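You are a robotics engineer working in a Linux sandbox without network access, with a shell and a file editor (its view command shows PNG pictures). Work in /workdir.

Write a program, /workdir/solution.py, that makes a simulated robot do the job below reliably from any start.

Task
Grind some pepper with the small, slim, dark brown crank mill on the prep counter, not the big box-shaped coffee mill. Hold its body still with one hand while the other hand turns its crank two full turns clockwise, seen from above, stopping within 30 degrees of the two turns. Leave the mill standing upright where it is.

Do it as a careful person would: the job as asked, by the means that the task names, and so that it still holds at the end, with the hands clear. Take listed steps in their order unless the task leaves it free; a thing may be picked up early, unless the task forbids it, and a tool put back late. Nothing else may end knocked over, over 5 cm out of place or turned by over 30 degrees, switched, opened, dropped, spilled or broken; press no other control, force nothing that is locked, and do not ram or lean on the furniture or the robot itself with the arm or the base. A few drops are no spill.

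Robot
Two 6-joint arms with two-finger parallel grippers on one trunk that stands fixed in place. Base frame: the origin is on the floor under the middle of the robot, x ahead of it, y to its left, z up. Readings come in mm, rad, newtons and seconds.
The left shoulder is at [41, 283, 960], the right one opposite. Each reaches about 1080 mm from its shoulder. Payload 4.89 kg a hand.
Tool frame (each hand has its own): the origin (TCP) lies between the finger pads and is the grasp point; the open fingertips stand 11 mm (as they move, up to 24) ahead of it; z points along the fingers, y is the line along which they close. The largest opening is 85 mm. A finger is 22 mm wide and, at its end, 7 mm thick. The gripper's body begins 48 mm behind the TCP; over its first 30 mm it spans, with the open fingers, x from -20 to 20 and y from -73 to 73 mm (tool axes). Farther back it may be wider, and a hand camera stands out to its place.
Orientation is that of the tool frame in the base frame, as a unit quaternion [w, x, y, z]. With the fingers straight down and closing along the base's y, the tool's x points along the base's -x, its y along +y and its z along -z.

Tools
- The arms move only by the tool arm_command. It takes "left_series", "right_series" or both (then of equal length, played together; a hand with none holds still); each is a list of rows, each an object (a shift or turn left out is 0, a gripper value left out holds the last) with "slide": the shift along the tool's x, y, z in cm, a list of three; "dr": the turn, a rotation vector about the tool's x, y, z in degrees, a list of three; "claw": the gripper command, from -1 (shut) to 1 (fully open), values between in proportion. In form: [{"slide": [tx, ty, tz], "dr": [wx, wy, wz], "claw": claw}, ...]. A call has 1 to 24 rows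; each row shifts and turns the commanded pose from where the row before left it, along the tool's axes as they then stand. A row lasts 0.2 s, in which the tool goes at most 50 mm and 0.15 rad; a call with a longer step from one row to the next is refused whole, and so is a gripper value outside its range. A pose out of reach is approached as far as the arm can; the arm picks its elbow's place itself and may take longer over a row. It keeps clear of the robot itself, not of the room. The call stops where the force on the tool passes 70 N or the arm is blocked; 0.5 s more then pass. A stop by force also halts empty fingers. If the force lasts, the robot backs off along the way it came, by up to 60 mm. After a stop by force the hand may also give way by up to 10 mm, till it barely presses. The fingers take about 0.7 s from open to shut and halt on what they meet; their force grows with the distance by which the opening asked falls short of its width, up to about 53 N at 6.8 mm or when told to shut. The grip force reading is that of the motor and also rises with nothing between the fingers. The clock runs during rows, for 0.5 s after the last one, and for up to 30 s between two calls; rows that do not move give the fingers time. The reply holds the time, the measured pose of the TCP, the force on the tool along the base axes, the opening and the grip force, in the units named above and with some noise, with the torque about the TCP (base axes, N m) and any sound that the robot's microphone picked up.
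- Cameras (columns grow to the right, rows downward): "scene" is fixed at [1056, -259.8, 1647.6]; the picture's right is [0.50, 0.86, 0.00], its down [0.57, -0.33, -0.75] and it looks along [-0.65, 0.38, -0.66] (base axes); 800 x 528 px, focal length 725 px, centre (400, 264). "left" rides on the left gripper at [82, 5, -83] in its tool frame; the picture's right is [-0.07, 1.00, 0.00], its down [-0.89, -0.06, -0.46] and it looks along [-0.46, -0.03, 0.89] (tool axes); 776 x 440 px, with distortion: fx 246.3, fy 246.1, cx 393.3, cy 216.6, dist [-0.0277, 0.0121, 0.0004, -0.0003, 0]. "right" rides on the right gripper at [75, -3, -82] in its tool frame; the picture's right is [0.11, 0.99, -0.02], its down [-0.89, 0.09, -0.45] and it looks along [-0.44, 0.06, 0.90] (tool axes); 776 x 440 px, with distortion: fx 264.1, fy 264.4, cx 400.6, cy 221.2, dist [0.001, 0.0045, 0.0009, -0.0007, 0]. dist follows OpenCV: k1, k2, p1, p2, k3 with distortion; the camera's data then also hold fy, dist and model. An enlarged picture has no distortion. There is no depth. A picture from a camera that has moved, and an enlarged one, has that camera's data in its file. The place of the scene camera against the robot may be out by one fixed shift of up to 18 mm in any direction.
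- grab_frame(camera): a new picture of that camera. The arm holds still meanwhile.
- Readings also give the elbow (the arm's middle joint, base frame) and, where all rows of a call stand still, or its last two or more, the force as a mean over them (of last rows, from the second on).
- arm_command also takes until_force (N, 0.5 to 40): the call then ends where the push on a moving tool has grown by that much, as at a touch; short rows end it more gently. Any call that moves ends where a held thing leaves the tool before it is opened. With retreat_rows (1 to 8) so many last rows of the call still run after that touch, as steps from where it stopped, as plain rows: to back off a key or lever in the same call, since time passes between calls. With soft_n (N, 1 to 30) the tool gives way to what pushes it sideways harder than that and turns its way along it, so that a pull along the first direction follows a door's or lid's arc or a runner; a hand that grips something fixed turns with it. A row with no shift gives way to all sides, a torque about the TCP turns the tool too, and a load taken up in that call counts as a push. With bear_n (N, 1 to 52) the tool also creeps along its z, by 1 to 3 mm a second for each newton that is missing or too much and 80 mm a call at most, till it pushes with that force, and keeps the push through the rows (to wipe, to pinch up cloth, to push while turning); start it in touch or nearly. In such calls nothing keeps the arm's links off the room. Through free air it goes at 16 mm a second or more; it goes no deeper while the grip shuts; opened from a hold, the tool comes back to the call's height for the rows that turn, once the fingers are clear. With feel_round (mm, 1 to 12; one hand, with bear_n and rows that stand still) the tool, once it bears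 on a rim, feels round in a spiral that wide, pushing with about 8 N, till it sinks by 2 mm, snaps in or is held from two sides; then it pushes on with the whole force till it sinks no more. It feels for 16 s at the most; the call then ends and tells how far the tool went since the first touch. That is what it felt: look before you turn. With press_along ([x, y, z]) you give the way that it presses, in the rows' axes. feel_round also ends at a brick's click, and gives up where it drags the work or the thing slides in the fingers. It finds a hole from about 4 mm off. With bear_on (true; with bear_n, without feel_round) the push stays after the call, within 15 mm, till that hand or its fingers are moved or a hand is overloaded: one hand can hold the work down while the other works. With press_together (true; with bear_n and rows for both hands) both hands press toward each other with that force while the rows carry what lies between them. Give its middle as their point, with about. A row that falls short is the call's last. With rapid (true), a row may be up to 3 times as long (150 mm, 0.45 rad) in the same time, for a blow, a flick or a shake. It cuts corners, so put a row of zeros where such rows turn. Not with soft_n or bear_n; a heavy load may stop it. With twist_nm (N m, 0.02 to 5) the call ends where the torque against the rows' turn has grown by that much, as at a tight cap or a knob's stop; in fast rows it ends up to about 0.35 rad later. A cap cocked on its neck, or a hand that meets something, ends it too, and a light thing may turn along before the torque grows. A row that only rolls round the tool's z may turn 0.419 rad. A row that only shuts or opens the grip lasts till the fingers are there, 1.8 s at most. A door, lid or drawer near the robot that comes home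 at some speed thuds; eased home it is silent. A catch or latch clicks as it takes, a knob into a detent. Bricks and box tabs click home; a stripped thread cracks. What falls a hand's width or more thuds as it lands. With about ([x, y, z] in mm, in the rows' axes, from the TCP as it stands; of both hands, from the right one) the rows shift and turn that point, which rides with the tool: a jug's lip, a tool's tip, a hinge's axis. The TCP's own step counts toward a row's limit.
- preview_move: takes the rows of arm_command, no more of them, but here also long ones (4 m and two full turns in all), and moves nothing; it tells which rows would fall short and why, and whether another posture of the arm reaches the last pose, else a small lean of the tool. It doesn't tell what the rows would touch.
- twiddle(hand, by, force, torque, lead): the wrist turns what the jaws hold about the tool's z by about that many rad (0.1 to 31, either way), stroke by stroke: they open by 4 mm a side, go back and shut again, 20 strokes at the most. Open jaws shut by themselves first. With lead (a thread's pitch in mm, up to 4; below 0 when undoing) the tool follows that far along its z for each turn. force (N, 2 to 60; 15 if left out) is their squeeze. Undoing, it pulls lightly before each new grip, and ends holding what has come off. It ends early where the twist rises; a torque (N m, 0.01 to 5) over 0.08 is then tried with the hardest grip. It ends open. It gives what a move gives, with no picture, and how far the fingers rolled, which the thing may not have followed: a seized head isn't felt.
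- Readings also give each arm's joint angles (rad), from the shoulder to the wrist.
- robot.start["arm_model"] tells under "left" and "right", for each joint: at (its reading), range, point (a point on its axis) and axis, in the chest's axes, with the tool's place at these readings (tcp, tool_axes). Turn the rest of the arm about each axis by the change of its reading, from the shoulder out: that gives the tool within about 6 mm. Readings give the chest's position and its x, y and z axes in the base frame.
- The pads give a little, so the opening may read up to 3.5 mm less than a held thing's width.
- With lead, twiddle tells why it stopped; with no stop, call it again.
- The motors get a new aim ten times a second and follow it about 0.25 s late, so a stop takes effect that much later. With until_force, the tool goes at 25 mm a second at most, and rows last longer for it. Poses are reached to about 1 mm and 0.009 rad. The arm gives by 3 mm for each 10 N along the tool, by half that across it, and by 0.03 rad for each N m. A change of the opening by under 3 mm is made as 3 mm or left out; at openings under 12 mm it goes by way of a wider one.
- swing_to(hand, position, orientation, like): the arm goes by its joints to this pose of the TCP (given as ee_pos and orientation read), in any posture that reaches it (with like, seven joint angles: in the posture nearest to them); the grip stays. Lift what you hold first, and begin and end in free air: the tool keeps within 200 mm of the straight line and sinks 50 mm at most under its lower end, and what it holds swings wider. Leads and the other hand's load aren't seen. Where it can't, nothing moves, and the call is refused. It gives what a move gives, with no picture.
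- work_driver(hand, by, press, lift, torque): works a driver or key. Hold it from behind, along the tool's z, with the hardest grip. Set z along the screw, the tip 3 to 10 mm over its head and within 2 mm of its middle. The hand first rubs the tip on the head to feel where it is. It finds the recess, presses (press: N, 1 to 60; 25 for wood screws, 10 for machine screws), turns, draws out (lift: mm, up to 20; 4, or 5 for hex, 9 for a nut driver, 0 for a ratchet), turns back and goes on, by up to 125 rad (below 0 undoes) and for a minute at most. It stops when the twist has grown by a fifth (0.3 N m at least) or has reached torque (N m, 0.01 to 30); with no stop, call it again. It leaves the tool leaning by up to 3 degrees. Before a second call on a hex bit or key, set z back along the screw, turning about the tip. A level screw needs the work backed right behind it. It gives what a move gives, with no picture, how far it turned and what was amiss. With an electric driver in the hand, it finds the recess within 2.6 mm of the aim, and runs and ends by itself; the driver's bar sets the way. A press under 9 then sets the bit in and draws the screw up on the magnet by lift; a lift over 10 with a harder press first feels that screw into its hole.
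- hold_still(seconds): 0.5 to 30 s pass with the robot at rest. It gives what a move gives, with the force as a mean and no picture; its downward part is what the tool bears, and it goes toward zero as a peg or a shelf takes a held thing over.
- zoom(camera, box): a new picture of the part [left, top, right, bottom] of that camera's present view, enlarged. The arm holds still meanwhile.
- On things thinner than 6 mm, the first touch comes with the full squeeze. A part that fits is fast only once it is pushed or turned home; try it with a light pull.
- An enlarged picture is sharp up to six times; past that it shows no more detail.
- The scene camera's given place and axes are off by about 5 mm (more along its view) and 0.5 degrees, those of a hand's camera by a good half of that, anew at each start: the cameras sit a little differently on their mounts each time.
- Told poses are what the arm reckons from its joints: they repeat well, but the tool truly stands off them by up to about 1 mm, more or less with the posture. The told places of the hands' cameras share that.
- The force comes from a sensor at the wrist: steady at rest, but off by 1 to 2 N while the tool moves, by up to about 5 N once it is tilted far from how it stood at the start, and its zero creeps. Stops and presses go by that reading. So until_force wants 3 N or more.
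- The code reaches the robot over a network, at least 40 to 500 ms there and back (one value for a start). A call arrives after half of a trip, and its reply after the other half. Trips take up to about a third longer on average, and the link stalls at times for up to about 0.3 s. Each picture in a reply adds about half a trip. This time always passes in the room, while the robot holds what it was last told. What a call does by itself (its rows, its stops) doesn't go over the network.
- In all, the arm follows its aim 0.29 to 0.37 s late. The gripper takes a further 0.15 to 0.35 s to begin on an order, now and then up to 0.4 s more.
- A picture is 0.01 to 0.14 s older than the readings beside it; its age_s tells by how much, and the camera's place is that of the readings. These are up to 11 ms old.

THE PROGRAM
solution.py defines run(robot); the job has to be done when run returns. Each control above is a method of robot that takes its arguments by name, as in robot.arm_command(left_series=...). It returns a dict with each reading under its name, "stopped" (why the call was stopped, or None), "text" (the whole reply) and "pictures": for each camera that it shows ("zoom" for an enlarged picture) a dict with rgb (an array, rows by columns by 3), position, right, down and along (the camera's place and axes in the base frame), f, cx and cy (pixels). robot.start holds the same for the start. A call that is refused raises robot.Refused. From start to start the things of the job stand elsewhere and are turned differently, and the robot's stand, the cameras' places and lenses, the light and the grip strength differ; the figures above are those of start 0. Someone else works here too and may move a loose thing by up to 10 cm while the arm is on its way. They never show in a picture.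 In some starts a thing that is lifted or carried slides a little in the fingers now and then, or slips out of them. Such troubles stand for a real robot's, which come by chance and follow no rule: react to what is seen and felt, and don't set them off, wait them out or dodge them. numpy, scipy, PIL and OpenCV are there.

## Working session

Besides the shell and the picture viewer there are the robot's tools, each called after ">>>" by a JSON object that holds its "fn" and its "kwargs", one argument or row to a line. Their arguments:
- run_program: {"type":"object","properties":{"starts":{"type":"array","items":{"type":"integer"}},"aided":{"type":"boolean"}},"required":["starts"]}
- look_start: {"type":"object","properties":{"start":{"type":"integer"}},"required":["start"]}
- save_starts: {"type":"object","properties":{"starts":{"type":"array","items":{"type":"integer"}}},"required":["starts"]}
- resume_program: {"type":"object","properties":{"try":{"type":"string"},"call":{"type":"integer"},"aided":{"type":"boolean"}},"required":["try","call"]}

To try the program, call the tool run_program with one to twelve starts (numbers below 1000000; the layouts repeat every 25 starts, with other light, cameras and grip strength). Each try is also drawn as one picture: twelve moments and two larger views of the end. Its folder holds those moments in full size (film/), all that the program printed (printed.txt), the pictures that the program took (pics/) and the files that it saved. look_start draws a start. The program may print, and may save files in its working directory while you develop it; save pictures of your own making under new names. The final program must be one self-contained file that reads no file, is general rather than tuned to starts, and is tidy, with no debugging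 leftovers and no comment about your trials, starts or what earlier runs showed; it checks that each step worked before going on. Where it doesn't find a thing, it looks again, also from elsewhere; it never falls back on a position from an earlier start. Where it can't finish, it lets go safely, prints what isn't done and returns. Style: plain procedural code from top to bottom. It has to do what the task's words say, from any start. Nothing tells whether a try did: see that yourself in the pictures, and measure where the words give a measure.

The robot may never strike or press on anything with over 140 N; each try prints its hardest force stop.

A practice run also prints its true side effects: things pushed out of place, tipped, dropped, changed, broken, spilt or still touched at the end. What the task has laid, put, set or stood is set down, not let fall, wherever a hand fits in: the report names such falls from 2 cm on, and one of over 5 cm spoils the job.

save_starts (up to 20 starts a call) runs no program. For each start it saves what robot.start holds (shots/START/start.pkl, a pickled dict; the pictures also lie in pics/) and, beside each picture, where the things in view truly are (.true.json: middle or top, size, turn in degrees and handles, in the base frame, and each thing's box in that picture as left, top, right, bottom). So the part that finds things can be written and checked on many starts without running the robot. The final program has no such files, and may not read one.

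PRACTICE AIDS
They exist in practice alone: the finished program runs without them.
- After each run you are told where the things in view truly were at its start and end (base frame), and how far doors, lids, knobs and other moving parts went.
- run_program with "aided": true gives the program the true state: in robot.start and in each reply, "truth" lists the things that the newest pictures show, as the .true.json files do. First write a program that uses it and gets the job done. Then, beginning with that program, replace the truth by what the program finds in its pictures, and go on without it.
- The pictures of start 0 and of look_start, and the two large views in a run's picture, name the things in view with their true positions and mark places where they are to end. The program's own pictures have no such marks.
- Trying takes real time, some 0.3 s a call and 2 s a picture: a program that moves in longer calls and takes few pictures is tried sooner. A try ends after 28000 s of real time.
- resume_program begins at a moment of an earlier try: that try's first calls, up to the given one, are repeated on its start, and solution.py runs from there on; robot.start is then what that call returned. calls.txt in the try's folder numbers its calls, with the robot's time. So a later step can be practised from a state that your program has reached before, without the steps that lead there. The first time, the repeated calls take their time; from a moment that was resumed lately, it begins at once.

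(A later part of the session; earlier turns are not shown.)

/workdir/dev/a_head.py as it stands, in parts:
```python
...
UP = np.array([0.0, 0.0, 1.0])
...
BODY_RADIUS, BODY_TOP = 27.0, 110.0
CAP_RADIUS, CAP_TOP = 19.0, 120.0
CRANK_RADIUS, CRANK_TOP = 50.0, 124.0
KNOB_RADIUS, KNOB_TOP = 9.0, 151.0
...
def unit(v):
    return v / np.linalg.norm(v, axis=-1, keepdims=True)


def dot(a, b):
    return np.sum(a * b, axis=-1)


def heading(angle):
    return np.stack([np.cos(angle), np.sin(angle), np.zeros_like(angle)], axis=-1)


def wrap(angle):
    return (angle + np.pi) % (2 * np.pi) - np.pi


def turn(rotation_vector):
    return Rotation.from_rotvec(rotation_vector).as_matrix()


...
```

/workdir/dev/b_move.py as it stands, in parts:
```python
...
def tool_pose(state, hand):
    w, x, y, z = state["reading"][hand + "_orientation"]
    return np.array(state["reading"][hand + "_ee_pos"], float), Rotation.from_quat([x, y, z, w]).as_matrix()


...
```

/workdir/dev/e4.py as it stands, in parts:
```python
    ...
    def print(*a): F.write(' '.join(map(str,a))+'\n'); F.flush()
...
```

>>> {"fn": "run_program", "kwargs": {
  "starts": [0,4,5,7,8,10],
  "aided": true
}}

```text
start 0: the program ran to its end; ended at 143 s after 74 calls; force stops 0; side effects: none; picture: runs/007_start0/film.png
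truly, at the start (base frame, mm): crank pepper mill middle [769.0, 96.0, 1022.0], turned -123.0 degrees; crank pepper mill crank middle [758.0, 78.0, 1096.0], turned to -0.0 degrees (shut 0.0, open 360.0)
truly, at the end (base frame, mm): crank pepper mill middle [769.0, 96.0, 1022.0], turned -123.0 degrees; crank pepper mill crank middle [758.0, 78.0, 1096.0], turned to 719.4 degrees (shut 0.0, open 360.0); crank pepper mill drawer middle [764.0, 100.0, 977.0], slid to 0.0 (shut 0.0, open 43.0); lentil jar lid middle [887.0, 199.0, 1075.0], turned -92.0 degrees; banana piece middle [879.0, 41.0, 977.0], turned -72.0 degrees; banana piece middle [881.0, 90.0, 977.0], turned -92.0 degrees; lentil jar middle [887.0, 199.0, 1022.0], turned -92.0 degrees; berry tray middle [903.0, 65.0, 977.0], turned -92.0 degrees; kitchen timer minute button middle [793.0, -155.0, 986.0], slid to -0.0 (shut 0.0, open 3.0); mango piece middle [925.0, 40.0, 978.0], turned -32.0 degrees; mango piece middle [927.0, 88.0, 978.0], turned -52.0 degrees; spice jar cap middle [853.0, 346.0, 1074.0], turned -135.0 degrees; kitchen timer second button middle [775.0, -177.0, 986.0], slid to -0.0 (shut 0.0, open 3.0); kitchen timer start button middle [757.0, -200.0, 986.0], slid to -0.0 (shut 0.0, open 3.0); kitchen timer middle [788.0, -188.0, 973.0], turned -128.0 degrees; rice jar lid middle [951.0, 295.0, 1075.0], turned -107.0 degrees
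truly, parts that move: crank pepper mill crank turns from 0 (shut) to 360 (open) degrees: -0 at the start, -0.8 to 719.4 on the way, 719.4 at the end; crank pepper mill drawer slides from 0 (shut) to 43 (open) mm: 0 at the start, 0 to 0 on the way, 0 at the end; kitchen timer minute button slides from 0 (shut) to 3 (open) mm: -0 at the start, -0 to -0 on the way, -0 at the end; kitchen timer second button slides from 0 (shut) to 3 (open) mm: -0 at the start, -0 to -0 on the way, -0 at the end; kitchen timer start button slides from 0 (shut) to 3 (open) mm: -0 at the start, -0 to -0 on the way, -0 at the end; probe thermometer button slides from 0 (shut) to 3 (open) mm: -0 at the start, -0 to -0 on the way, -0 at the end

start 4: the program ran to its end; ended at 126 s after 63 calls; force stops 0; side effects: none; picture: runs/007_start4/film.png
truly, at the start (base frame, mm): crank pepper mill middle [573.0, 15.0, 991.0], turned 1.0 degrees; crank pepper mill crank middle [594.0, 16.0, 1062.0], turned to -0.0 degrees (shut 0.0, open 360.0); kitchen timer minute button middle [411.0, -167.0, 956.0], slid to -0.0 (shut 0.0, open 3.0); kitchen timer second button middle [397.0, -191.0, 956.0], slid to -0.0 (shut 0.0, open 3.0); kitchen timer start button middle [382.0, -215.0, 956.0], slid to -0.0 (shut 0.0, open 3.0); kitchen timer middle [411.0, -199.0, 943.0], turned -121.0 degrees; spoon middle [555.0, -229.0, 938.0], turned -127.0 degrees; crank pepper mill drawer middle [573.0, 9.0, 947.0], slid to 0.0 (shut 0.0, open 42.0); banana piece middle [641.0, -81.0, 947.0], turned -96.0 degrees; lentil jar lid middle [741.0, 53.0, 1043.0], turned -138.0 degrees; mango piece middle [682.0, -101.0, 948.0], turned -56.0 degrees; banana piece middle [663.0, -37.0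, 947.0], turned -116.0 degrees; berry tray middle [672.0, -69.0, 946.0], turned -116.0 degrees; sponge middle [617.0, -320.0, 950.0]; mango piece middle [703.0, -57.0, 948.0], turned -76.0 degrees; lentil jar middle [741.0, 53.0, 991.0], turned -138.0 degrees
truly, at the end (base frame, mm): crank pepper mill middle [573.0, 15.0, 991.0], turned 1.0 degrees; crank pepper mill crank middle [594.0, 16.0, 1062.0], turned to 718.5 degrees (shut 0.0, open 360.0); crank pepper mill drawer middle [573.0, 9.0, 947.0], slid to 0.0 (shut 0.0, open 42.0); lentil jar lid middle [741.0, 53.0, 1043.0], turned -138.0 degrees; banana piece middle [663.0, -37.0, 947.0], turned -116.0 degrees; lentil jar middle [741.0, 53.0, 991.0], turned -138.0 degrees; banana piece middle [641.0, -81.0, 947.0], turned -96.0 degrees; berry tray middle [672.0, -69.0, 946.0], turned -116.0 degrees; mango piece middle [703.0, -57.0, 948.0], turned -76.0 degrees; kitchen timer minute button middle [411.0, -167.0, 956.0], slid to -0.0 (shut 0.0, open 3.0); mango piece middle [682.0, -101.0, 948.0], turned -56.0 degrees; kitchen timer start button middle [382.0, -215.0, 956.0], slid to -0.0 (shut 0.0, open 3.0); rice jar lid middle [833.0, 111.0, 1043.0], turned -135.0 degrees; kitchen timer second button middle [397.0, -191.0, 956.0], slid to -0.0 (shut 0.0, open 3.0); kitchen timer middle [411.0, -199.0, 943.0], turned -121.0 degrees; spoon middle [555.0, -229.0, 938.0], turned -127.0 degrees
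truly, parts that move: crank pepper mill crank turns from 0 (shut) to 360 (open) degrees: -0 at the start, -0 to 718.5 on the way, 718.5 at the end; kitchen timer minute button slides from 0 (shut) to 3 (open) mm: -0 at the start, -0 to -0 on the way, -0 at the end; kitchen timer second button slides from 0 (shut) to 3 (open) mm: -0 at the start, -0 to -0 on the way, -0 at the end; kitchen timer start button slides from 0 (shut) to 3 (open) mm: -0 at the start, -0 to -0 on the way, -0 at the end; crank pepper mill drawer slides from 0 (shut) to 42 (open) mm: 0 at the start, 0 to 0 on the way, 0 at the end; probe thermometer button slides from 0 (shut) to 3 (open) mm: -0 at the start, -0 to -0 on the way, -0 at the end

start 5: the program ran to its end; ended at 165 s after 98 calls; force stops 0; side effects: none; picture: runs/007_start5/film.png
truly, at the start (base frame, mm): crank pepper mill middle [916.0, -12.0, 1025.0], turned 170.0 degrees; crank pepper mill crank middle [894.0, -9.0, 1099.0], turned to -0.0 degrees (shut 0.0, open 360.0); food tub cap middle [467.0, 115.0, 1039.0], turned 97.0 degrees; food tub middle [467.0, 115.0, 1003.0], turned 97.0 degrees; sponge middle [604.0, 127.0, 983.0]; label maker soup key middle [566.0, -36.0, 1012.0], slid to -0.0 (shut 0.0, open 3.0); label maker rice key middle [560.0, -106.0, 1012.0], slid to -0.0 (shut 0.0, open 3.0); label maker beans key middle [563.0, -71.0, 1012.0], slid to -0.0 (shut 0.0, open 3.0); label maker print button middle [602.0, -48.0, 1012.0], slid to -0.0 (shut 0.0, open 3.0); label maker middle [520.0, -68.0, 988.0], turned 85.0 degrees; label maker power button middle [598.0, -101.0, 1012.0], slid to -0.0 (shut 0.0, open 3.0); kitchen scale middle [551.0, -327.0, 976.0], turned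 97.0 degrees; spoon middle [757.0, 110.0, 971.0], turned 69.0 degrees; kitchen scale tare button middle [635.0, -258.0, 987.0], slid to -0.0 (shut 0.0, open 2.0)
truly, at the end (base frame, mm): crank pepper mill middle [916.0, -11.0, 1025.0], turned 170.0 degrees; crank pepper mill crank middle [894.0, -7.0, 1099.0], turned to 719.9 degrees (shut 0.0, open 360.0); lentil jar lid middle [899.0, -242.0, 1079.0], turned 136.0 degrees; banana piece middle [818.0, -81.0, 980.0], turned 126.0 degrees; banana piece middle [832.0, -130.0, 980.0], turned 106.0 degrees; lentil jar middle [899.0, -242.0, 1025.0], turned 136.0 degrees; mango piece middle [774.0, -94.0, 981.0], turned 166.0 degrees; berry tray middle [803.0, -112.0, 980.0], turned 106.0 degrees; mango piece middle [788.0, -143.0, 981.0], turned 146.0 degrees; crank pepper mill drawer middle [917.0, -5.0, 980.0], slid to 0.0 (shut 0.0, open 43.0); rice jar lid middle [866.0, -355.0, 1079.0], turned 97.0 degrees; probe thermometer button middle [710.0, -201.0, 987.0], slid to -0.0 (shut 0.0, open 3.0); probe thermometer middle [687.0, -110.0, 975.0], turned 104.0 degrees; food tub cap middle [467.0, 115.0, 1039.0], turned 97.0 degrees; kitchen timer minute button middle [912.0, 124.0, 989.0], slid to -0.0 (shut 0.0, open 3.0); label maker print button middle [602.0, -48.0, 1012.0], slid to -0.0 (shut 0.0, open 3.0)
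truly, parts that move: crank pepper mill crank turns from 0 (shut) to 360 (open) degrees: -0 at the start, -0 to 719.9 on the way, 719.9 at the end; label maker soup key slides from 0 (shut) to 3 (open) mm: -0 at the start, -0 to -0 on the way, -0 at the end; label maker rice key slides from 0 (shut) to 3 (open) mm: -0 at the start, -0 to -0 on the way, -0 at the end; label maker beans key slides from 0 (shut) to 3 (open) mm: -0 at the start, -0 to -0 on the way, -0 at the end; label maker print button slides from 0 (shut) to 3 (open) mm: -0 at the start, -0 to -0 on the way, -0 at the end; label maker power button slides from 0 (shut) to 3 (open) mm: -0 at the start, -0 to -0 on the way, -0 at the end; kitchen scale tare button slides from 0 (shut) to 2 (open) mm: -0 at the start, -0 to -0 on the way, -0 at the end; tortilla press top plate turns from 0 (shut) to 105 (open) degrees: 105 at the start, 105 to 105 on the way, 105 at the end

start 7: the program ran to its end; ended at 121 s after 65 calls; force stops 0; side effects: none; picture: runs/007_start7/film.png
truly, at the start (base frame, mm): crank pepper mill middle [442.0, -134.0, 936.0], turned -137.0 degrees; crank pepper mill crank middle [428.0, -147.0, 1003.0], turned to -0.0 degrees (shut 0.0, open 360.0); crank pepper mill drawer middle [438.0, -130.0, 895.0], slid to 0.0 (shut 0.0, open 39.0); lentil jar lid middle [696.0, 191.0, 984.0], turned -86.0 degrees
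truly, at the end (base frame, mm): crank pepper mill middle [442.0, -134.0, 936.0], turned -137.0 degrees; crank pepper mill crank middle [427.0, -148.0, 1003.0], turned to 720.5 degrees (shut 0.0, open 360.0); crank pepper mill drawer middle [438.0, -130.0, 895.0], slid to 0.0 (shut 0.0, open 39.0); kitchen timer minute button middle [690.0, -173.0, 903.0], slid to -0.0 (shut 0.0, open 3.0); banana piece middle [704.0, 47.0, 895.0], turned -66.0 degrees; kitchen timer second button middle [703.0, -196.0, 903.0], slid to -0.0 (shut 0.0, open 3.0); lentil jar lid middle [696.0, 191.0, 984.0], turned -86.0 degrees; banana piece middle [701.0, 92.0, 895.0], turned -86.0 degrees; kitchen timer middle [716.0, -188.0, 891.0], turned -61.0 degrees; kitchen timer start button middle [715.0, -219.0, 903.0], slid to -0.0 (shut 0.0, open 3.0); berry tray middle [723.0, 71.0, 894.0], turned -86.0 degrees
truly, parts that move: crank pepper mill crank turns from 0 (shut) to 360 (open) degrees: -0 at the start, -0.6 to 720.5 on the way, 720.5 at the end; crank pepper mill drawer slides from 0 (shut) to 39 (open) mm: 0 at the start, 0 to 0 on the way, 0 at the end; kitchen timer minute button slides from 0 (shut) to 3 (open) mm: -0 at the start, -0 to -0 on the way, -0 at the end; kitchen timer second button slides from 0 (shut) to 3 (open) mm: -0 at the start, -0 to -0 on the way, -0 at the end; kitchen timer start button slides from 0 (shut) to 3 (open) mm: -0 at the start, -0 to -0 on the way, -0 at the end

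start 8: the program ran to its end; ended at 109 s after 62 calls; force stops 0; side effects: none; picture: runs/007_start8/film.png
truly, at the start (base frame, mm): crank pepper mill middle [484.0, -133.0, 979.0], turned 155.0 degrees; crank pepper mill crank middle [465.0, -125.0, 1050.0], turned to -0.0 degrees (shut 0.0, open 360.0); kitchen timer start button middle [588.0, -261.0, 944.0], slid to -0.0 (shut 0.0, open 3.0); kitchen timer second button middle [583.0, -234.0, 944.0], slid to -0.0 (shut 0.0, open 3.0); kitchen timer minute button middle [578.0, -206.0, 944.0], slid to -0.0 (shut 0.0, open 3.0); kitchen timer middle [599.0, -231.0, 931.0], turned -80.0 degrees; crank pepper mill drawer middle [487.0, -128.0, 935.0], slid to 0.0 (shut 0.0, open 41.0); spoon middle [697.0, -219.0, 927.0], turned -55.0 degrees; lentil jar lid middle [662.0, 145.0, 1031.0], turned -95.0 degrees; lentil jar middle [662.0, 145.0, 979.0], turned -95.0 degrees; banana piece middle [620.0, -3.0, 936.0], turned -84.0 degrees; banana piece middle [632.0, 45.0, 936.0], turned -104.0 degrees; mango piece middle [663.0, -14.0, 936.0], turned -44.0 degrees; rice jar lid middle [713.0, 244.0, 1031.0], turned -96.0 degrees
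truly, at the end (base frame, mm): crank pepper mill middle [483.0, -134.0, 979.0], turned 155.0 degrees; crank pepper mill crank middle [464.0, -126.0, 1050.0], turned to 719.8 degrees (shut 0.0, open 360.0); crank pepper mill drawer middle [486.0, -129.0, 935.0], slid to 0.0 (shut 0.0, open 41.0); kitchen timer minute button middle [578.0, -206.0, 944.0], slid to -0.0 (shut 0.0, open 3.0); banana piece middle [620.0, -3.0, 936.0], turned -84.0 degrees; kitchen timer second button middle [583.0, -234.0, 944.0], slid to -0.0 (shut 0.0, open 3.0); banana piece middle [632.0, 45.0, 936.0], turned -104.0 degrees; kitchen timer start button middle [588.0, -261.0, 944.0], slid to -0.0 (shut 0.0, open 3.0); kitchen timer middle [599.0, -231.0, 931.0], turned -80.0 degrees; lentil jar lid middle [662.0, 145.0, 1031.0], turned -95.0 degrees; mango piece middle [663.0, -14.0, 936.0], turned -44.0 degrees; berry tray middle [648.0, 16.0, 935.0], turned -104.0 degrees; mango piece middle [675.0, 34.0, 936.0], turned -64.0 degrees; lentil jar middle [662.0, 145.0, 979.0], turned -95.0 degrees
truly, parts that move: crank pepper mill crank turns from 0 (shut) to 360 (open) degrees: -0 at the start, -0.8 to 719.8 on the way, 719.8 at the end; kitchen timer start button slides from 0 (shut) to 3 (open) mm: -0 at the start, -0 to -0 on the way, -0 at the end; kitchen timer second button slides from 0 (shut) to 3 (open) mm: -0 at the start, -0 to -0 on the way, -0 at the end; kitchen timer minute button slides from 0 (shut) to 3 (open) mm: -0 at the start, -0 to -0 on the way, -0 at the end; crank pepper mill drawer slides from 0 (shut) to 41 (open) mm: 0 at the start, 0 to 0 on the way, 0 at the end; probe thermometer button slides from 0 (shut) to 3 (open) mm: -0 at the start, -0 to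 -0 on the way, -0 at the end

start 10: the program ran to its end; ended at 126 s after 62 calls; force stops 0; side effects: none; picture: runs/007_start10/film.png
truly, at the start (base frame, mm): crank pepper mill middle [481.0, 258.0, 911.0], turned 88.0 degrees; crank pepper mill crank middle [482.0, 277.0, 977.0], turned to -0.0 degrees (shut 0.0, open 360.0); spice jar cap middle [536.0, 402.0, 950.0], turned -73.0 degrees; lentil jar lid middle [580.0, 202.0, 959.0], turned -66.0 degrees; spice jar middle [536.0, 402.0, 906.0], turned -73.0 degrees; rice jar lid middle [596.0, 320.0, 959.0], turned -84.0 degrees; bowl middle [576.0, 507.0, 884.0], turned -84.0 degrees; lentil jar middle [580.0, 202.0, 911.0], turned -66.0 degrees; banana piece middle [596.0, 102.0, 870.0], turned -69.0 degrees; banana piece middle [611.0, 62.0, 870.0], turned -49.0 degrees; rice jar middle [596.0, 320.0, 911.0], turned -84.0 degrees; crank pepper mill drawer middle [487.0, 258.0, 870.0], slid to 0.0 (shut 0.0, open 39.0); spice jar cap middle [682.0, 363.0, 950.0], turned -107.0 degrees; berry tray middle [624.0, 90.0, 870.0], turned -69.0 degrees; kitchen timer minute button middle [591.0, -143.0, 878.0], slid to -0.0 (shut 0.0, open 3.0); mango piece middle [636.0, 118.0, 872.0], turned -29.0 degrees
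truly, at the end (base frame, mm): crank pepper mill middle [481.0, 258.0, 911.0], turned 88.0 degrees; crank pepper mill crank middle [482.0, 278.0, 977.0], turned to 720.5 degrees (shut 0.0, open 360.0); lentil jar lid middle [580.0, 202.0, 959.0], turned -66.0 degrees; lentil jar middle [580.0, 202.0, 911.0], turned -66.0 degrees; rice jar lid middle [596.0, 320.0, 959.0], turned -84.0 degrees; crank pepper mill drawer middle [487.0, 258.0, 870.0], slid to -0.0 (shut 0.0, open 39.0); spice jar cap middle [536.0, 402.0, 950.0], turned -73.0 degrees; rice jar middle [596.0, 320.0, 911.0], turned -84.0 degrees; banana piece middle [611.0, 62.0, 870.0], turned -49.0 degrees; berry tray middle [624.0, 90.0, 870.0], turned -69.0 degrees; spice jar middle [536.0, 402.0, 906.0], turned -73.0 degrees; spice jar cap middle [682.0, 363.0, 950.0], turned -107.0 degrees; probe thermometer button middle [723.0, 163.0, 876.0], slid to -0.0 (shut 0.0, open 3.0); spice jar middle [682.0, 363.0, 906.0], turned -107.0 degrees; probe thermometer middle [737.0, 80.0, 865.0], turned -81.0 degrees; bowl middle [576.0, 507.0, 884.0], turned -84.0 degrees
truly, parts that move: crank pepper mill crank turns from 0 (shut) to 360 (open) degrees: -0 at the start, -0.6 to 720.5 on the way, 720.5 at the end; crank pepper mill drawer slides from 0 (shut) to 39 (open) mm: 0 at the start, 0 to 0 on the way, -0 at the end; kitchen timer minute button slides from 0 (shut) to 3 (open) mm: -0 at the start, -0 to -0 on the way, -0 at the end; probe thermometer button slides from 0 (shut) to 3 (open) mm: -0 at the start, -0 to -0 on the way, -0 at the end
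```

```bash
cd /workdir; for s in 0 4 5 7 8 10; do grep -E "plan|noview|refused|MOVED|FAIL" runs/007_start$s/dbg.txt | cut -c1-70; done; grep err runs/007_start5/dbg.txt | tr -d '\n'; cat > dev/v1.py <<'E'
import pickle,cv2,numpy as np
ims=[]
for s,idx in [(5,[3,5,7,11,13,15]),(10,[3,5,7,12,14,18])]:
    L=pickle.load(open(f'runs/007_start{s}/log.pkl','rb'))
    for i in idx:
        im=cv2.resize(L[i][2]['rgb'],(517,293),interpolation=cv2.INTER_AREA).copy(); cv2.putText(im,f'{s} {L[i][0]} {L[i][1]}',(5,20),0,.6,(255,0,0),2); ims.append(im)
cv2.imwrite('v.png',np.vstack([np.hstack(ims[i:i+3]) for i in range(0,12,3)])[:,:,::-1])
E
python3 dev/v1.py
```

```text
plan left 24 14.999999999999998 16.0 75.0 [[-318.0, 45.0], [-333.0, 12
plan right 5 0.0 -38.0 91.20000000000005 [[181.0, 270.0], [91.0, 90.0]
plan left 50 59.99999999999999 55.0 94.40000000000009 [[-10.0, 75.0], 
plan right 8 0.0 -55.0 85.60000000000002 [[-317.0, 30.0], [-182.0, 60.
plan right 6 0.0 -43.0 91.20000000000005 [[156.0, 165.0], [171.0, 270.
plan left 8 0.0 68.0 84.79999999999995 [[88.0, 255.0], [43.0, 210.0], 
  err [-0.2  0.2 -0.3]  err [-0.4 -0.6 -1.2]  err [ 0.3 -1.1 -1.6]  err [ 0.4 -0.6 -1.7]  err [-0.3 -0.9 -0.7]  err [-0.1  0.1 -1.6]  err [-1.  -0.3 -1.3]  err [-0.8 -0.3 -1.6]  err [-0.  -1.4 -3. ]  err [-0.5 -1.3 -3.5]  err [ 0.4 -0.8 -3. ]  err [-0.1 -1.5 -3.5]  err [-0.3 -1.  -3.4]  err [-0.6 -0.6 -3.6]
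```

View /workdir/v.png

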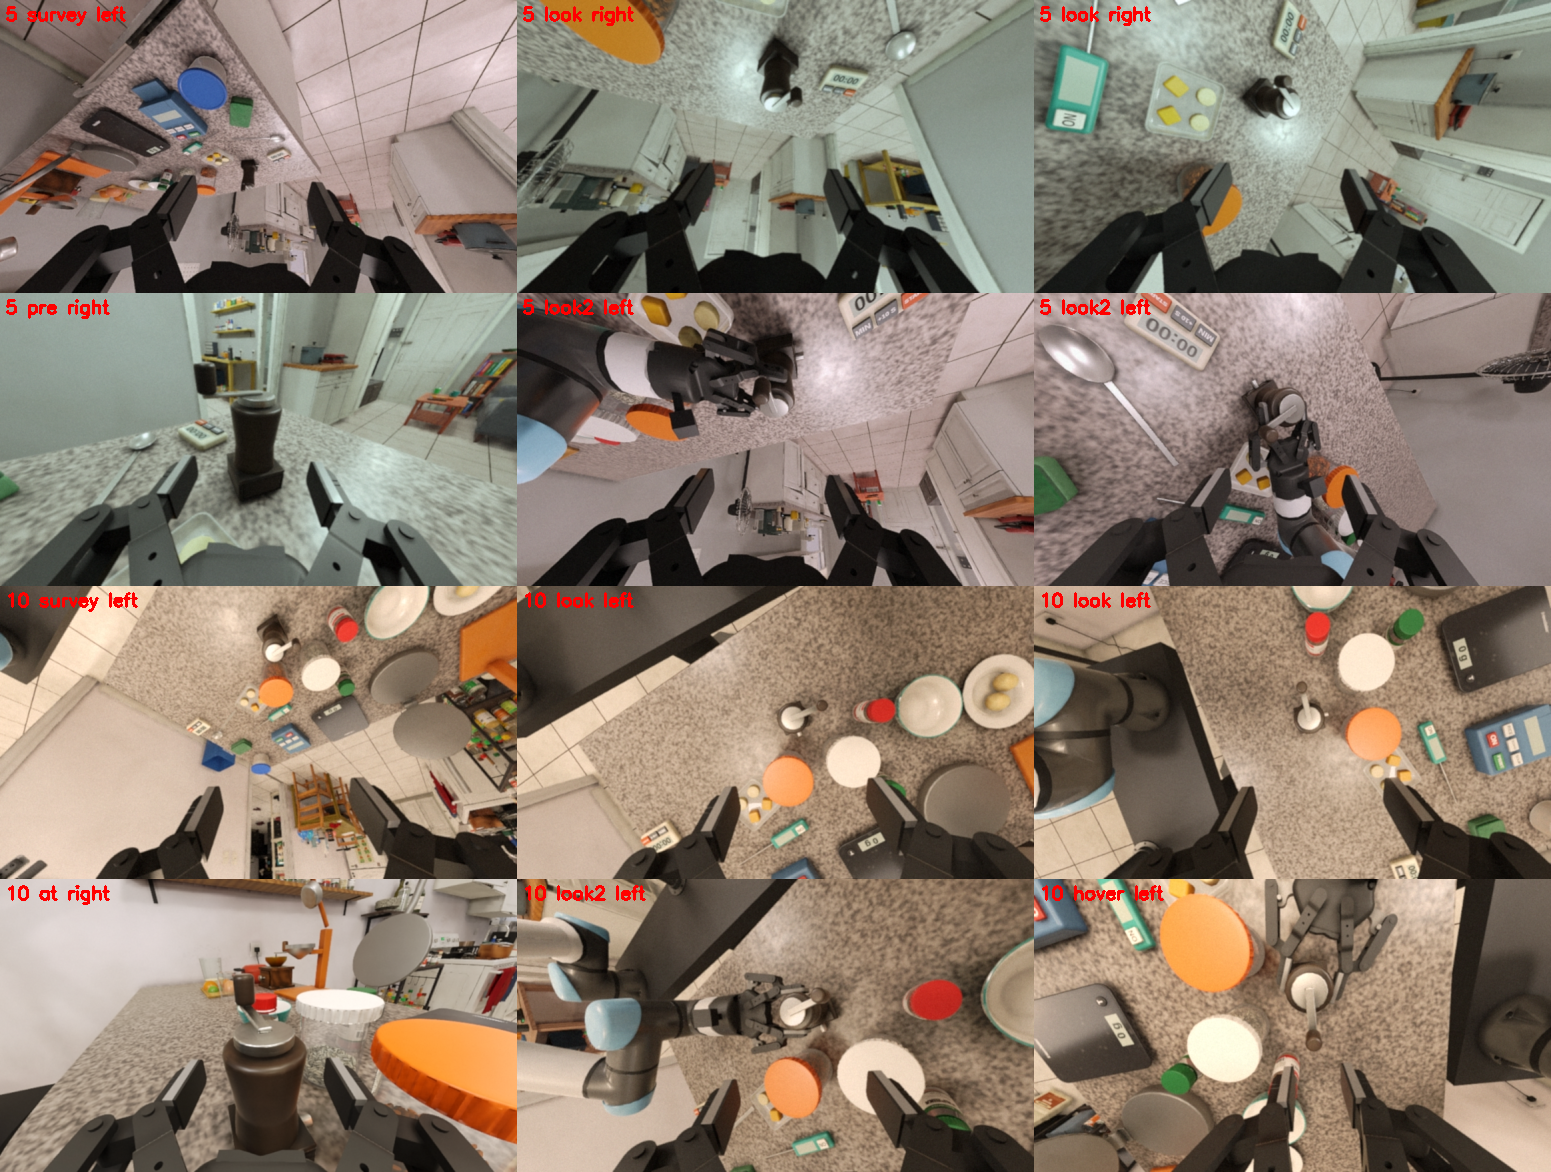

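```bash
cd /workdir; cat > dev/c_see.py <<'E'

# ---------------------------------------------------------------- seeing the mill

def make_view(state, camera, picture):
    """A picture as brightness without distortion, with its camera and a mask of what the own fingers leave free."""
    f, cx, cy = picture["f"], picture["cx"], picture["cy"]
    grey = picture["rgb"].astype(np.float32).mean(axis=2) + 8
    view = {"position": np.array(picture["position"], float), "f": f, "centre": np.array([cx, cy]) - 0.5,
            "axes": np.column_stack([picture["right"], picture["down"], picture["along"]]), "camera": camera}
    if camera == "scene":
        return {**view, "grey": grey, "free": grey > 0}
    lens = np.array([[f, 0, cx], [0, picture.get("fy", f), cy], [0, 0, 1]])
    grey = cv2.undistort(grey, lens, np.array(picture.get("dist", np.zeros(5)), float), None,
                         np.array([[f, 0, cx], [0, f, cy], [0, 0, 1]]))
    rows, columns = np.indices(grey.shape)
    rays = np.stack([(columns - cx) / f, (rows - cy) / f, np.ones(grey.shape)], axis=-1)
    rays = rays @ view["axes"].T @ tool_pose(state, camera)[1]
    mount = state["mount"][camera]
    near, far = (mount + rays * (mount[0] - x) / np.maximum(-rays[..., :1], 1e-6) for x in (14, -14))
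    beside_gap = abs(far[..., 1]) > state["reading"][camera + "_grip_width"] / 2 - 4
    hidden = (near[..., 2] < -25) | ((near[..., 2] < 24) & beside_gap)
    return {**view, "grey": grey, "free": ndimage.binary_erosion(grey > 7, iterations=2) & ~hidden}


def take_view(state, camera):
    return make_view(state, camera, state["robot"].grab_frame(camera=camera)["pictures"][camera])


def project(view, points):
    local = (points - view["position"]) @ view["axes"]
    return view["centre"] + view["f"] * local[..., :2] / np.maximum(local[..., 2:], 1e-3)


def sample(view, pixels):
    """Brightness at pixels; nan outside the picture and behind the own fingers."""
    image = np.where(view["free"], view["grey"], np.nan)
    return ndimage.map_coordinates(image, [pixels[..., 1], pixels[..., 0]], order=1, cval=np.nan)


def mill_likeness(view, feet):
    """From -1 to 1 for each foot point: is there a slim dark column with a bright cap before a lighter ground?"""
    toward = unit((view["position"] - feet) * [1, 1, 0] + 1e-6)
    aside = np.cross(UP, toward)

    def shades(spots):
        return np.log([sample(view, project(view, feet + t * toward + a * aside + h * UP)) for t, a, h in spots])

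    body = shades([(18, a, h) for a in (-13, 13) for h in (20, 50, 75, 98)])
    around = shades([(0, a, h) for a in (-40, 40) for h in (65, 90, 115)]
                    + [(58, 0, 0), (35, 48, 0), (35, -48, 0), (-33, 25, 115), (-33, -25, 115)])
    cap = shades([(0, a, CAP_TOP) for a in (-7, 7)])
    seen = np.isfinite(body).sum(axis=0)
    dark = (np.nansum(body, axis=0) / np.maximum(seen, 1) + np.fmax.reduce(body, axis=0)) / 2
    around, cap = (np.nan_to_num(np.clip((part - dark) / 0.6, -1, 1)).mean(axis=0) for part in (around, cap))
    return (0.7 * around + 0.3 * cap) * seen / len(body)


def search_mill(views, low, high, spacing, rejected=()):
    """The foot point within a box that looks most like the mill in all views together."""
    feet = np.stack(np.meshgrid(*[np.arange(a, b + 1, spacing) for a, b in zip(low, high)], indexing="ij"), axis=-1)
    total = np.zeros(feet.shape[:-1])
    for view in views:
        likeness = np.maximum(mill_likeness(view, feet), 0)**2
        total += ndimage.maximum_filter(likeness, 3) if view["camera"] == "scene" else likeness
    for foot in rejected:
        total[np.linalg.norm((feet - foot)[..., :2], axis=-1) < 50] *= 0.6
    return feet[np.unravel_index(total.argmax(), total.shape)].astype(float)


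def mill_parts():
    """Convex parts from the top down, as points in the mill's frame, and whether each is darker than its ground."""
    def lathe(profile, x=0.0):
        return np.vstack([heading(np.arange(48) * np.pi / 24) * r + [x, 0, z] for r, z in profile])

    knob = [(KNOB_RADIUS - 3, CRANK_TOP + 1), (KNOB_RADIUS, CRANK_TOP + 4), (KNOB_RADIUS, KNOB_TOP - 4),
            (KNOB_RADIUS - 1, KNOB_TOP - 1.5), (KNOB_RADIUS - 4, KNOB_TOP)]
    body = [(23, 58), (BODY_RADIUS, BODY_TOP - 7), (BODY_RADIUS - 1.5, BODY_TOP - 2.5), (BODY_RADIUS - 6, BODY_TOP)]
    return {"knob": (lathe(knob, CRANK_RADIUS), True),
            "arm": (np.array(list(itertools.product((-4, CRANK_RADIUS + 4), (-4, 4), (CAP_TOP, CRANK_TOP)))), False),
            "cap": (lathe([(CAP_RADIUS, BODY_TOP + 1), (CAP_RADIUS, CAP_TOP)]), False),
            "body": (lathe(body), True)}


def placed(mill, points):
    return mill["foot"] + mill["size"] * points @ turn(mill["angle"] * UP).T


def outlines(view, mill, parts):
    """For each part its visible outline: points in the mill's frame, pixels, and normals toward the lighter side."""
    found, covers = {}, []
    for name, (points, dark) in parts.items():
        pixels = project(view, placed(mill, points))
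        hull = cv2.convexHull(pixels.astype(np.float32), returnPoints=False)[:, 0]
        loop = np.append(hull, hull[0])
        sides = np.diff(pixels[loop], axis=0)
        outward = unit(sides[:, ::-1] * [1, -1] + 1e-9)
        length = np.append(0, np.cumsum(np.linalg.norm(sides, axis=1)))
        at = (np.arange(48) + 0.5) / 48 * length[-1]
        edge = np.column_stack([np.interp(at, length, column) for column in points[loop].T])
        edge_pixels = project(view, placed(mill, edge))
        normals = outward[np.searchsorted(length, at) - 1] * (1 if dark else -1)
        shown = np.ones(len(at), bool)
        for directions, offsets in covers:
            shown &= (edge_pixels @ directions.T - offsets).max(axis=1) > 1
        covers.append((outward, dot(outward, pixels[hull])))
        found[name] = edge[shown], edge_pixels[shown], normals[shown]
    return found


def find_edges(view, pixels, normals, reach):
    """Offset along each normal to the best step from dark to light within reach, and its clarity from 0 to 1."""
    offsets = np.arange(-reach - 2, reach + 2.01, 0.25)
    spots = pixels[:, None] + offsets[:, None] * normals[:, None]
    profile = ndimage.map_coordinates(view["grey"], [spots[..., 1], spots[..., 0]], order=1, mode="nearest") + 1
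    slope = ndimage.gaussian_filter1d(profile, 2.5, axis=1, order=1) * np.exp(-0.5 * (offsets / reach)**2)
    best = slope[:, 8:-8].argmax(axis=1) + 8
    each = np.arange(len(best))
    return offsets[best], np.clip(np.log(profile[each, best + 8] / profile[each, best - 8]) / 0.5, 0, 1)


def support(views, mill, parts, reach=1.0):
    """For each part, how clearly its outline shows in each view, from 0 to 1."""
    marks = {name: [] for name in parts}
    for view in views:
        for name, (_, pixels, normals) in outlines(view, mill, parts).items():
            marks[name].append(find_edges(view, pixels, normals, reach)[1].sum() / max(len(pixels), 16))
    return {name: np.array(mark) for name, mark in marks.items()}


def fit_outlines(views, mill, parts, reaches, slack):
    """Draw the model onto the edges in the views of one camera, whose seat on its mount is fitted along.

    slack is the expected error of the cap's place (3), size, crank angle, camera place (3) and camera turn (3).
    Gives the mill and the views with their camera set right.
    """
    def adjusted(change):
        change = change * slack
        return ({"foot": mill["foot"] + change[:3] - change[3] * CAP_TOP * UP, "size": mill["size"] + change[3],
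                 "angle": mill["angle"] + change[4]},
                [{**view, "position": view["position"] + view["axes"] @ change[5:8],
                  "axes": view["axes"] @ turn(change[8:])} for view in views])

    def misfit(change, matches, tolerance):
        model, cameras = adjusted(change)
        errors = [change]
        for index, points, targets, normals, clarity in matches:
            error = dot(project(cameras[index], placed(model, points)) - targets, normals) / tolerance
            errors.append(clarity * np.sign(error) * np.sqrt(np.log1p(error**2)))
        return np.concatenate(errors)

    change = np.zeros(len(slack))
    for reach in reaches:
        model, cameras = adjusted(change)
        matches = []
        for index, view in enumerate(cameras):
            for points, pixels, normals in outlines(view, model, parts).values():
                offsets, clarity = find_edges(view, pixels, normals, reach)
                matches.append((index, points, pixels + offsets[:, None] * normals, normals, clarity))
        change = least_squares(misfit, change, args=(matches, reach / 3), max_nfev=8).x
    return adjusted(change)


def fit_mill(views, foot, size):
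    """Place, size and crank angle of a mill near foot, from close views of one camera; None if it is not there."""
    parts = mill_parts()
    slack = np.array([20, 20, 20, 0.05, 0.3, 3, 3, 3, 0.006, 0.006, 0.006])
    round_parts = {name: parts[name] for name in ("cap", "body")}
    mill, cameras = fit_outlines(views, {"foot": foot, "size": size, "angle": 0.0}, round_parts, (8, 5, 3, 2), slack)
    crank = {name: parts[name] for name in ("knob", "arm")}
    mill["angle"] = max(np.radians(np.arange(0, 360, 3)),
                        key=lambda angle: sum(support(cameras, {**mill, "angle": angle}, crank).values()).sum())
    mill, cameras = fit_outlines(views, mill, parts, (6, 4, 3, 2, 2), slack)
    marks = support(cameras, mill, parts)
    mill["marks"] = marks
    return mill, cameras

E
cat > dev/common.py <<'E'
import sys,time,pickle,glob,os; sys.path.insert(0,'.')
exec(''.join(open(f'dev/{n}.py').read() for n in ['a_head','b_move','c_see','c_map','d_plan'] if os.path.exists(f'dev/{n}.py')))
np.set_printoptions(linewidth=200,suppress=True,precision=2)
def logview(e,w=85):
    tag,h,pic,mill,tr,tp=e
    st=None
    if tp is not None:
        x,y,z,q=Rotation.from_matrix(tp[1]).as_quat()
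        st={'reading':{h+'_ee_pos':tp[0],h+'_orientation':[q,x,y,z],h+'_grip_width':35 if tag in('hover','end') else 85},'mount':{h:tp[1].T@(pic['position']-tp[0])}}
    return make_view(st,h,pic)
def overlay(view,mill,half=70,k=3):
    c=project(view,mill['foot']+UP*110*mill['size']); o=np.round(c-half)
    im=cv2.warpAffine(view['grey'],np.array([[k,0,-o[0]*k],[0,k,-o[1]*k]]),(2*half*k,2*half*k),flags=cv2.INTER_CUBIC)
    im=cv2.cvtColor((255*np.clip(im/263,0,1)**.7).astype(np.uint8),cv2.COLOR_GRAY2BGR)
    for (n,(p,px,nr)),col in zip(outlines(view,mill,mill_parts()).items(),[(0,0,255),(255,0,0),(0,200,0),(0,200,255)]):
        for u in (px-o)*k: cv2.circle(im,(int(round(u[0])),int(round(u[1]))),1,col,-1)
    return im
E
cat > dev/t_fit.py <<'E'
exec(open('dev/common.py').read())
ims=[]
for d in sorted(glob.glob('runs/007_*')):
    L=pickle.load(open(d+'/log.pkl','rb')); T=L[0][3]
    t0=time.time()
    f=search_mill([logview(e) for e in L[:5]],(280,-420,780),(1040,420,1020),12); t1=time.time()
    print(d,'coarse',f-T['foot'],'%.1fs'%(t1-t0))
    for tag in ['look','look2']:
        E=[e for e in L if e[0]==tag]; V=[logview(e) for e in E]; T=E[0][3]; t1=time.time()
        if tag=='look': f=search_mill(V,f-48,f+48,4); s=1.
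        else: f,s=m['foot'],m['size']
        m,C=fit_mill(V,f,s)
        print('  ',tag,f-T['foot'],m['foot']-T['foot'],'capz %.1f s %.3f a %.1f'%(m['foot'][2]+120*m['size']-T['foot'][2]-120*T['size'],m['size']-T['size'],np.degrees(wrap(m['angle']-T['angle']))),{k:'%.2f/%.2f'%(v.min(),v.mean()) for k,v in m['marks'].items()},'%.1fs'%(time.time()-t1))
        if d[-2:] in('t5','10','t8'): ims+=[overlay(C[i],m,65) for i in (1,2)]
cv2.imwrite('v.png',np.vstack([np.hstack(ims[i:i+4]) for i in range(0,12,4)]))
E
python3 dev/t_fit.py
```

```text
runs/007_start0 coarse [ 3.  0. -4.] 0.9s
   look [-5.  8. 20.] [1.31 1.32 1.29] capz 1.6 s 0.003 a -2.2 {'knob': '0.90/0.97', 'arm': '0.21/0.39', 'cap': '0.65/0.81', 'body': '0.54/0.61'} 0.8s
   look2 [0.31 2.32 1.29] [-0.1   2.25  2.25] capz 2.2 s -0.001 a -0.2 {'knob': '0.65/0.88', 'arm': '0.35/0.51', 'cap': '0.73/0.85', 'body': '0.49/0.60'} 0.7s
runs/007_start10 coarse [ 3. -6. -6.] 0.9s
   look [-1. 34. 42.] [-6.19 38.51 43.41] capz 49.0 s 0.047 a -155.4 {'knob': '0.08/0.21', 'arm': '0.24/0.35', 'cap': '0.20/0.23', 'body': '0.14/0.18'} 0.8s
   look2 [-6.19 38.51 43.41] [-10.61  37.89  45.74] capz 49.5 s 0.031 a 169.9 {'knob': '0.23/0.31', 'arm': '0.24/0.32', 'cap': '0.11/0.16', 'body': '0.09/0.17'} 0.7s
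runs/007_start4 coarse [  7.  -3. -10.] 1.0s
   look [-9.  9. 14.] [0.1  0.29 1.51] capz 1.9 s 0.003 a 0.0 {'knob': '0.75/0.92', 'arm': '0.21/0.40', 'cap': '0.78/0.92', 'body': '0.52/0.63'} 0.8s
   look2 [0.1  0.29 1.51] [0.12 0.77 2.18] capz 1.1 s -0.009 a -0.4 {'knob': '0.82/0.93', 'arm': '0.28/0.49', 'cap': '0.95/0.98', 'body': '0.39/0.49'} 0.7s
runs/007_start5 coarse [0. 0. 6.] 0.9s
   look [-4.  8. -6.] [ 0.24  1.87 -0.03] capz 0.9 s 0.008 a 1.4 {'knob': '0.82/0.89', 'arm': '0.29/0.42', 'cap': '0.44/0.59', 'body': '0.53/0.57'} 0.8s
   look2 [ 0.24  1.87 -0.03] [-0.06 -1.51  7.2 ] capz 7.8 s 0.005 a 28.8 {'knob': '0.24/0.40', 'arm': '0.05/0.22', 'cap': '0.39/0.49', 'body': '0.36/0.47'} 0.7s
runs/007_start7 coarse [ 6. 14. -6.] 0.8s
   look [ 14.  50. -54.] [ 21.1   48.27 -65.91] capz -60.4 s 0.046 a 53.4 {'knob': '0.22/0.35', 'arm': '0.14/0.18', 'cap': '0.13/0.23', 'body': '0.06/0.19'} 0.8s
   look2 [ 21.1   48.27 -65.91] [ 30.72  44.68 -60.89] capz -57.2 s 0.031 a 50.1 {'knob': '0.18/0.28', 'arm': '0.18/0.24', 'cap': '0.15/0.29', 'body': '0.18/0.24'} 0.7s
runs/007_start8 coarse [  0.   1. -22.] 0.8s
   look [-16.  49. -70.] [-18.42  45.95 -87.  ] capz -96.1 s -0.076 a 93.4 {'knob': '0.45/0.54', 'arm': '0.07/0.24', 'cap': '0.15/0.26', 'body': '0.06/0.36'} 0.8s
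   look2 [-18.42  46.95 -87.  ] [ -21.1    43.19 -103.92] capz -118.9 s -0.125 a 67.8 {'knob': '0.37/0.55', 'arm': '0.17/0.33', 'cap': '0.35/0.41', 'body': '0.20/0.40'} 0.7s
```

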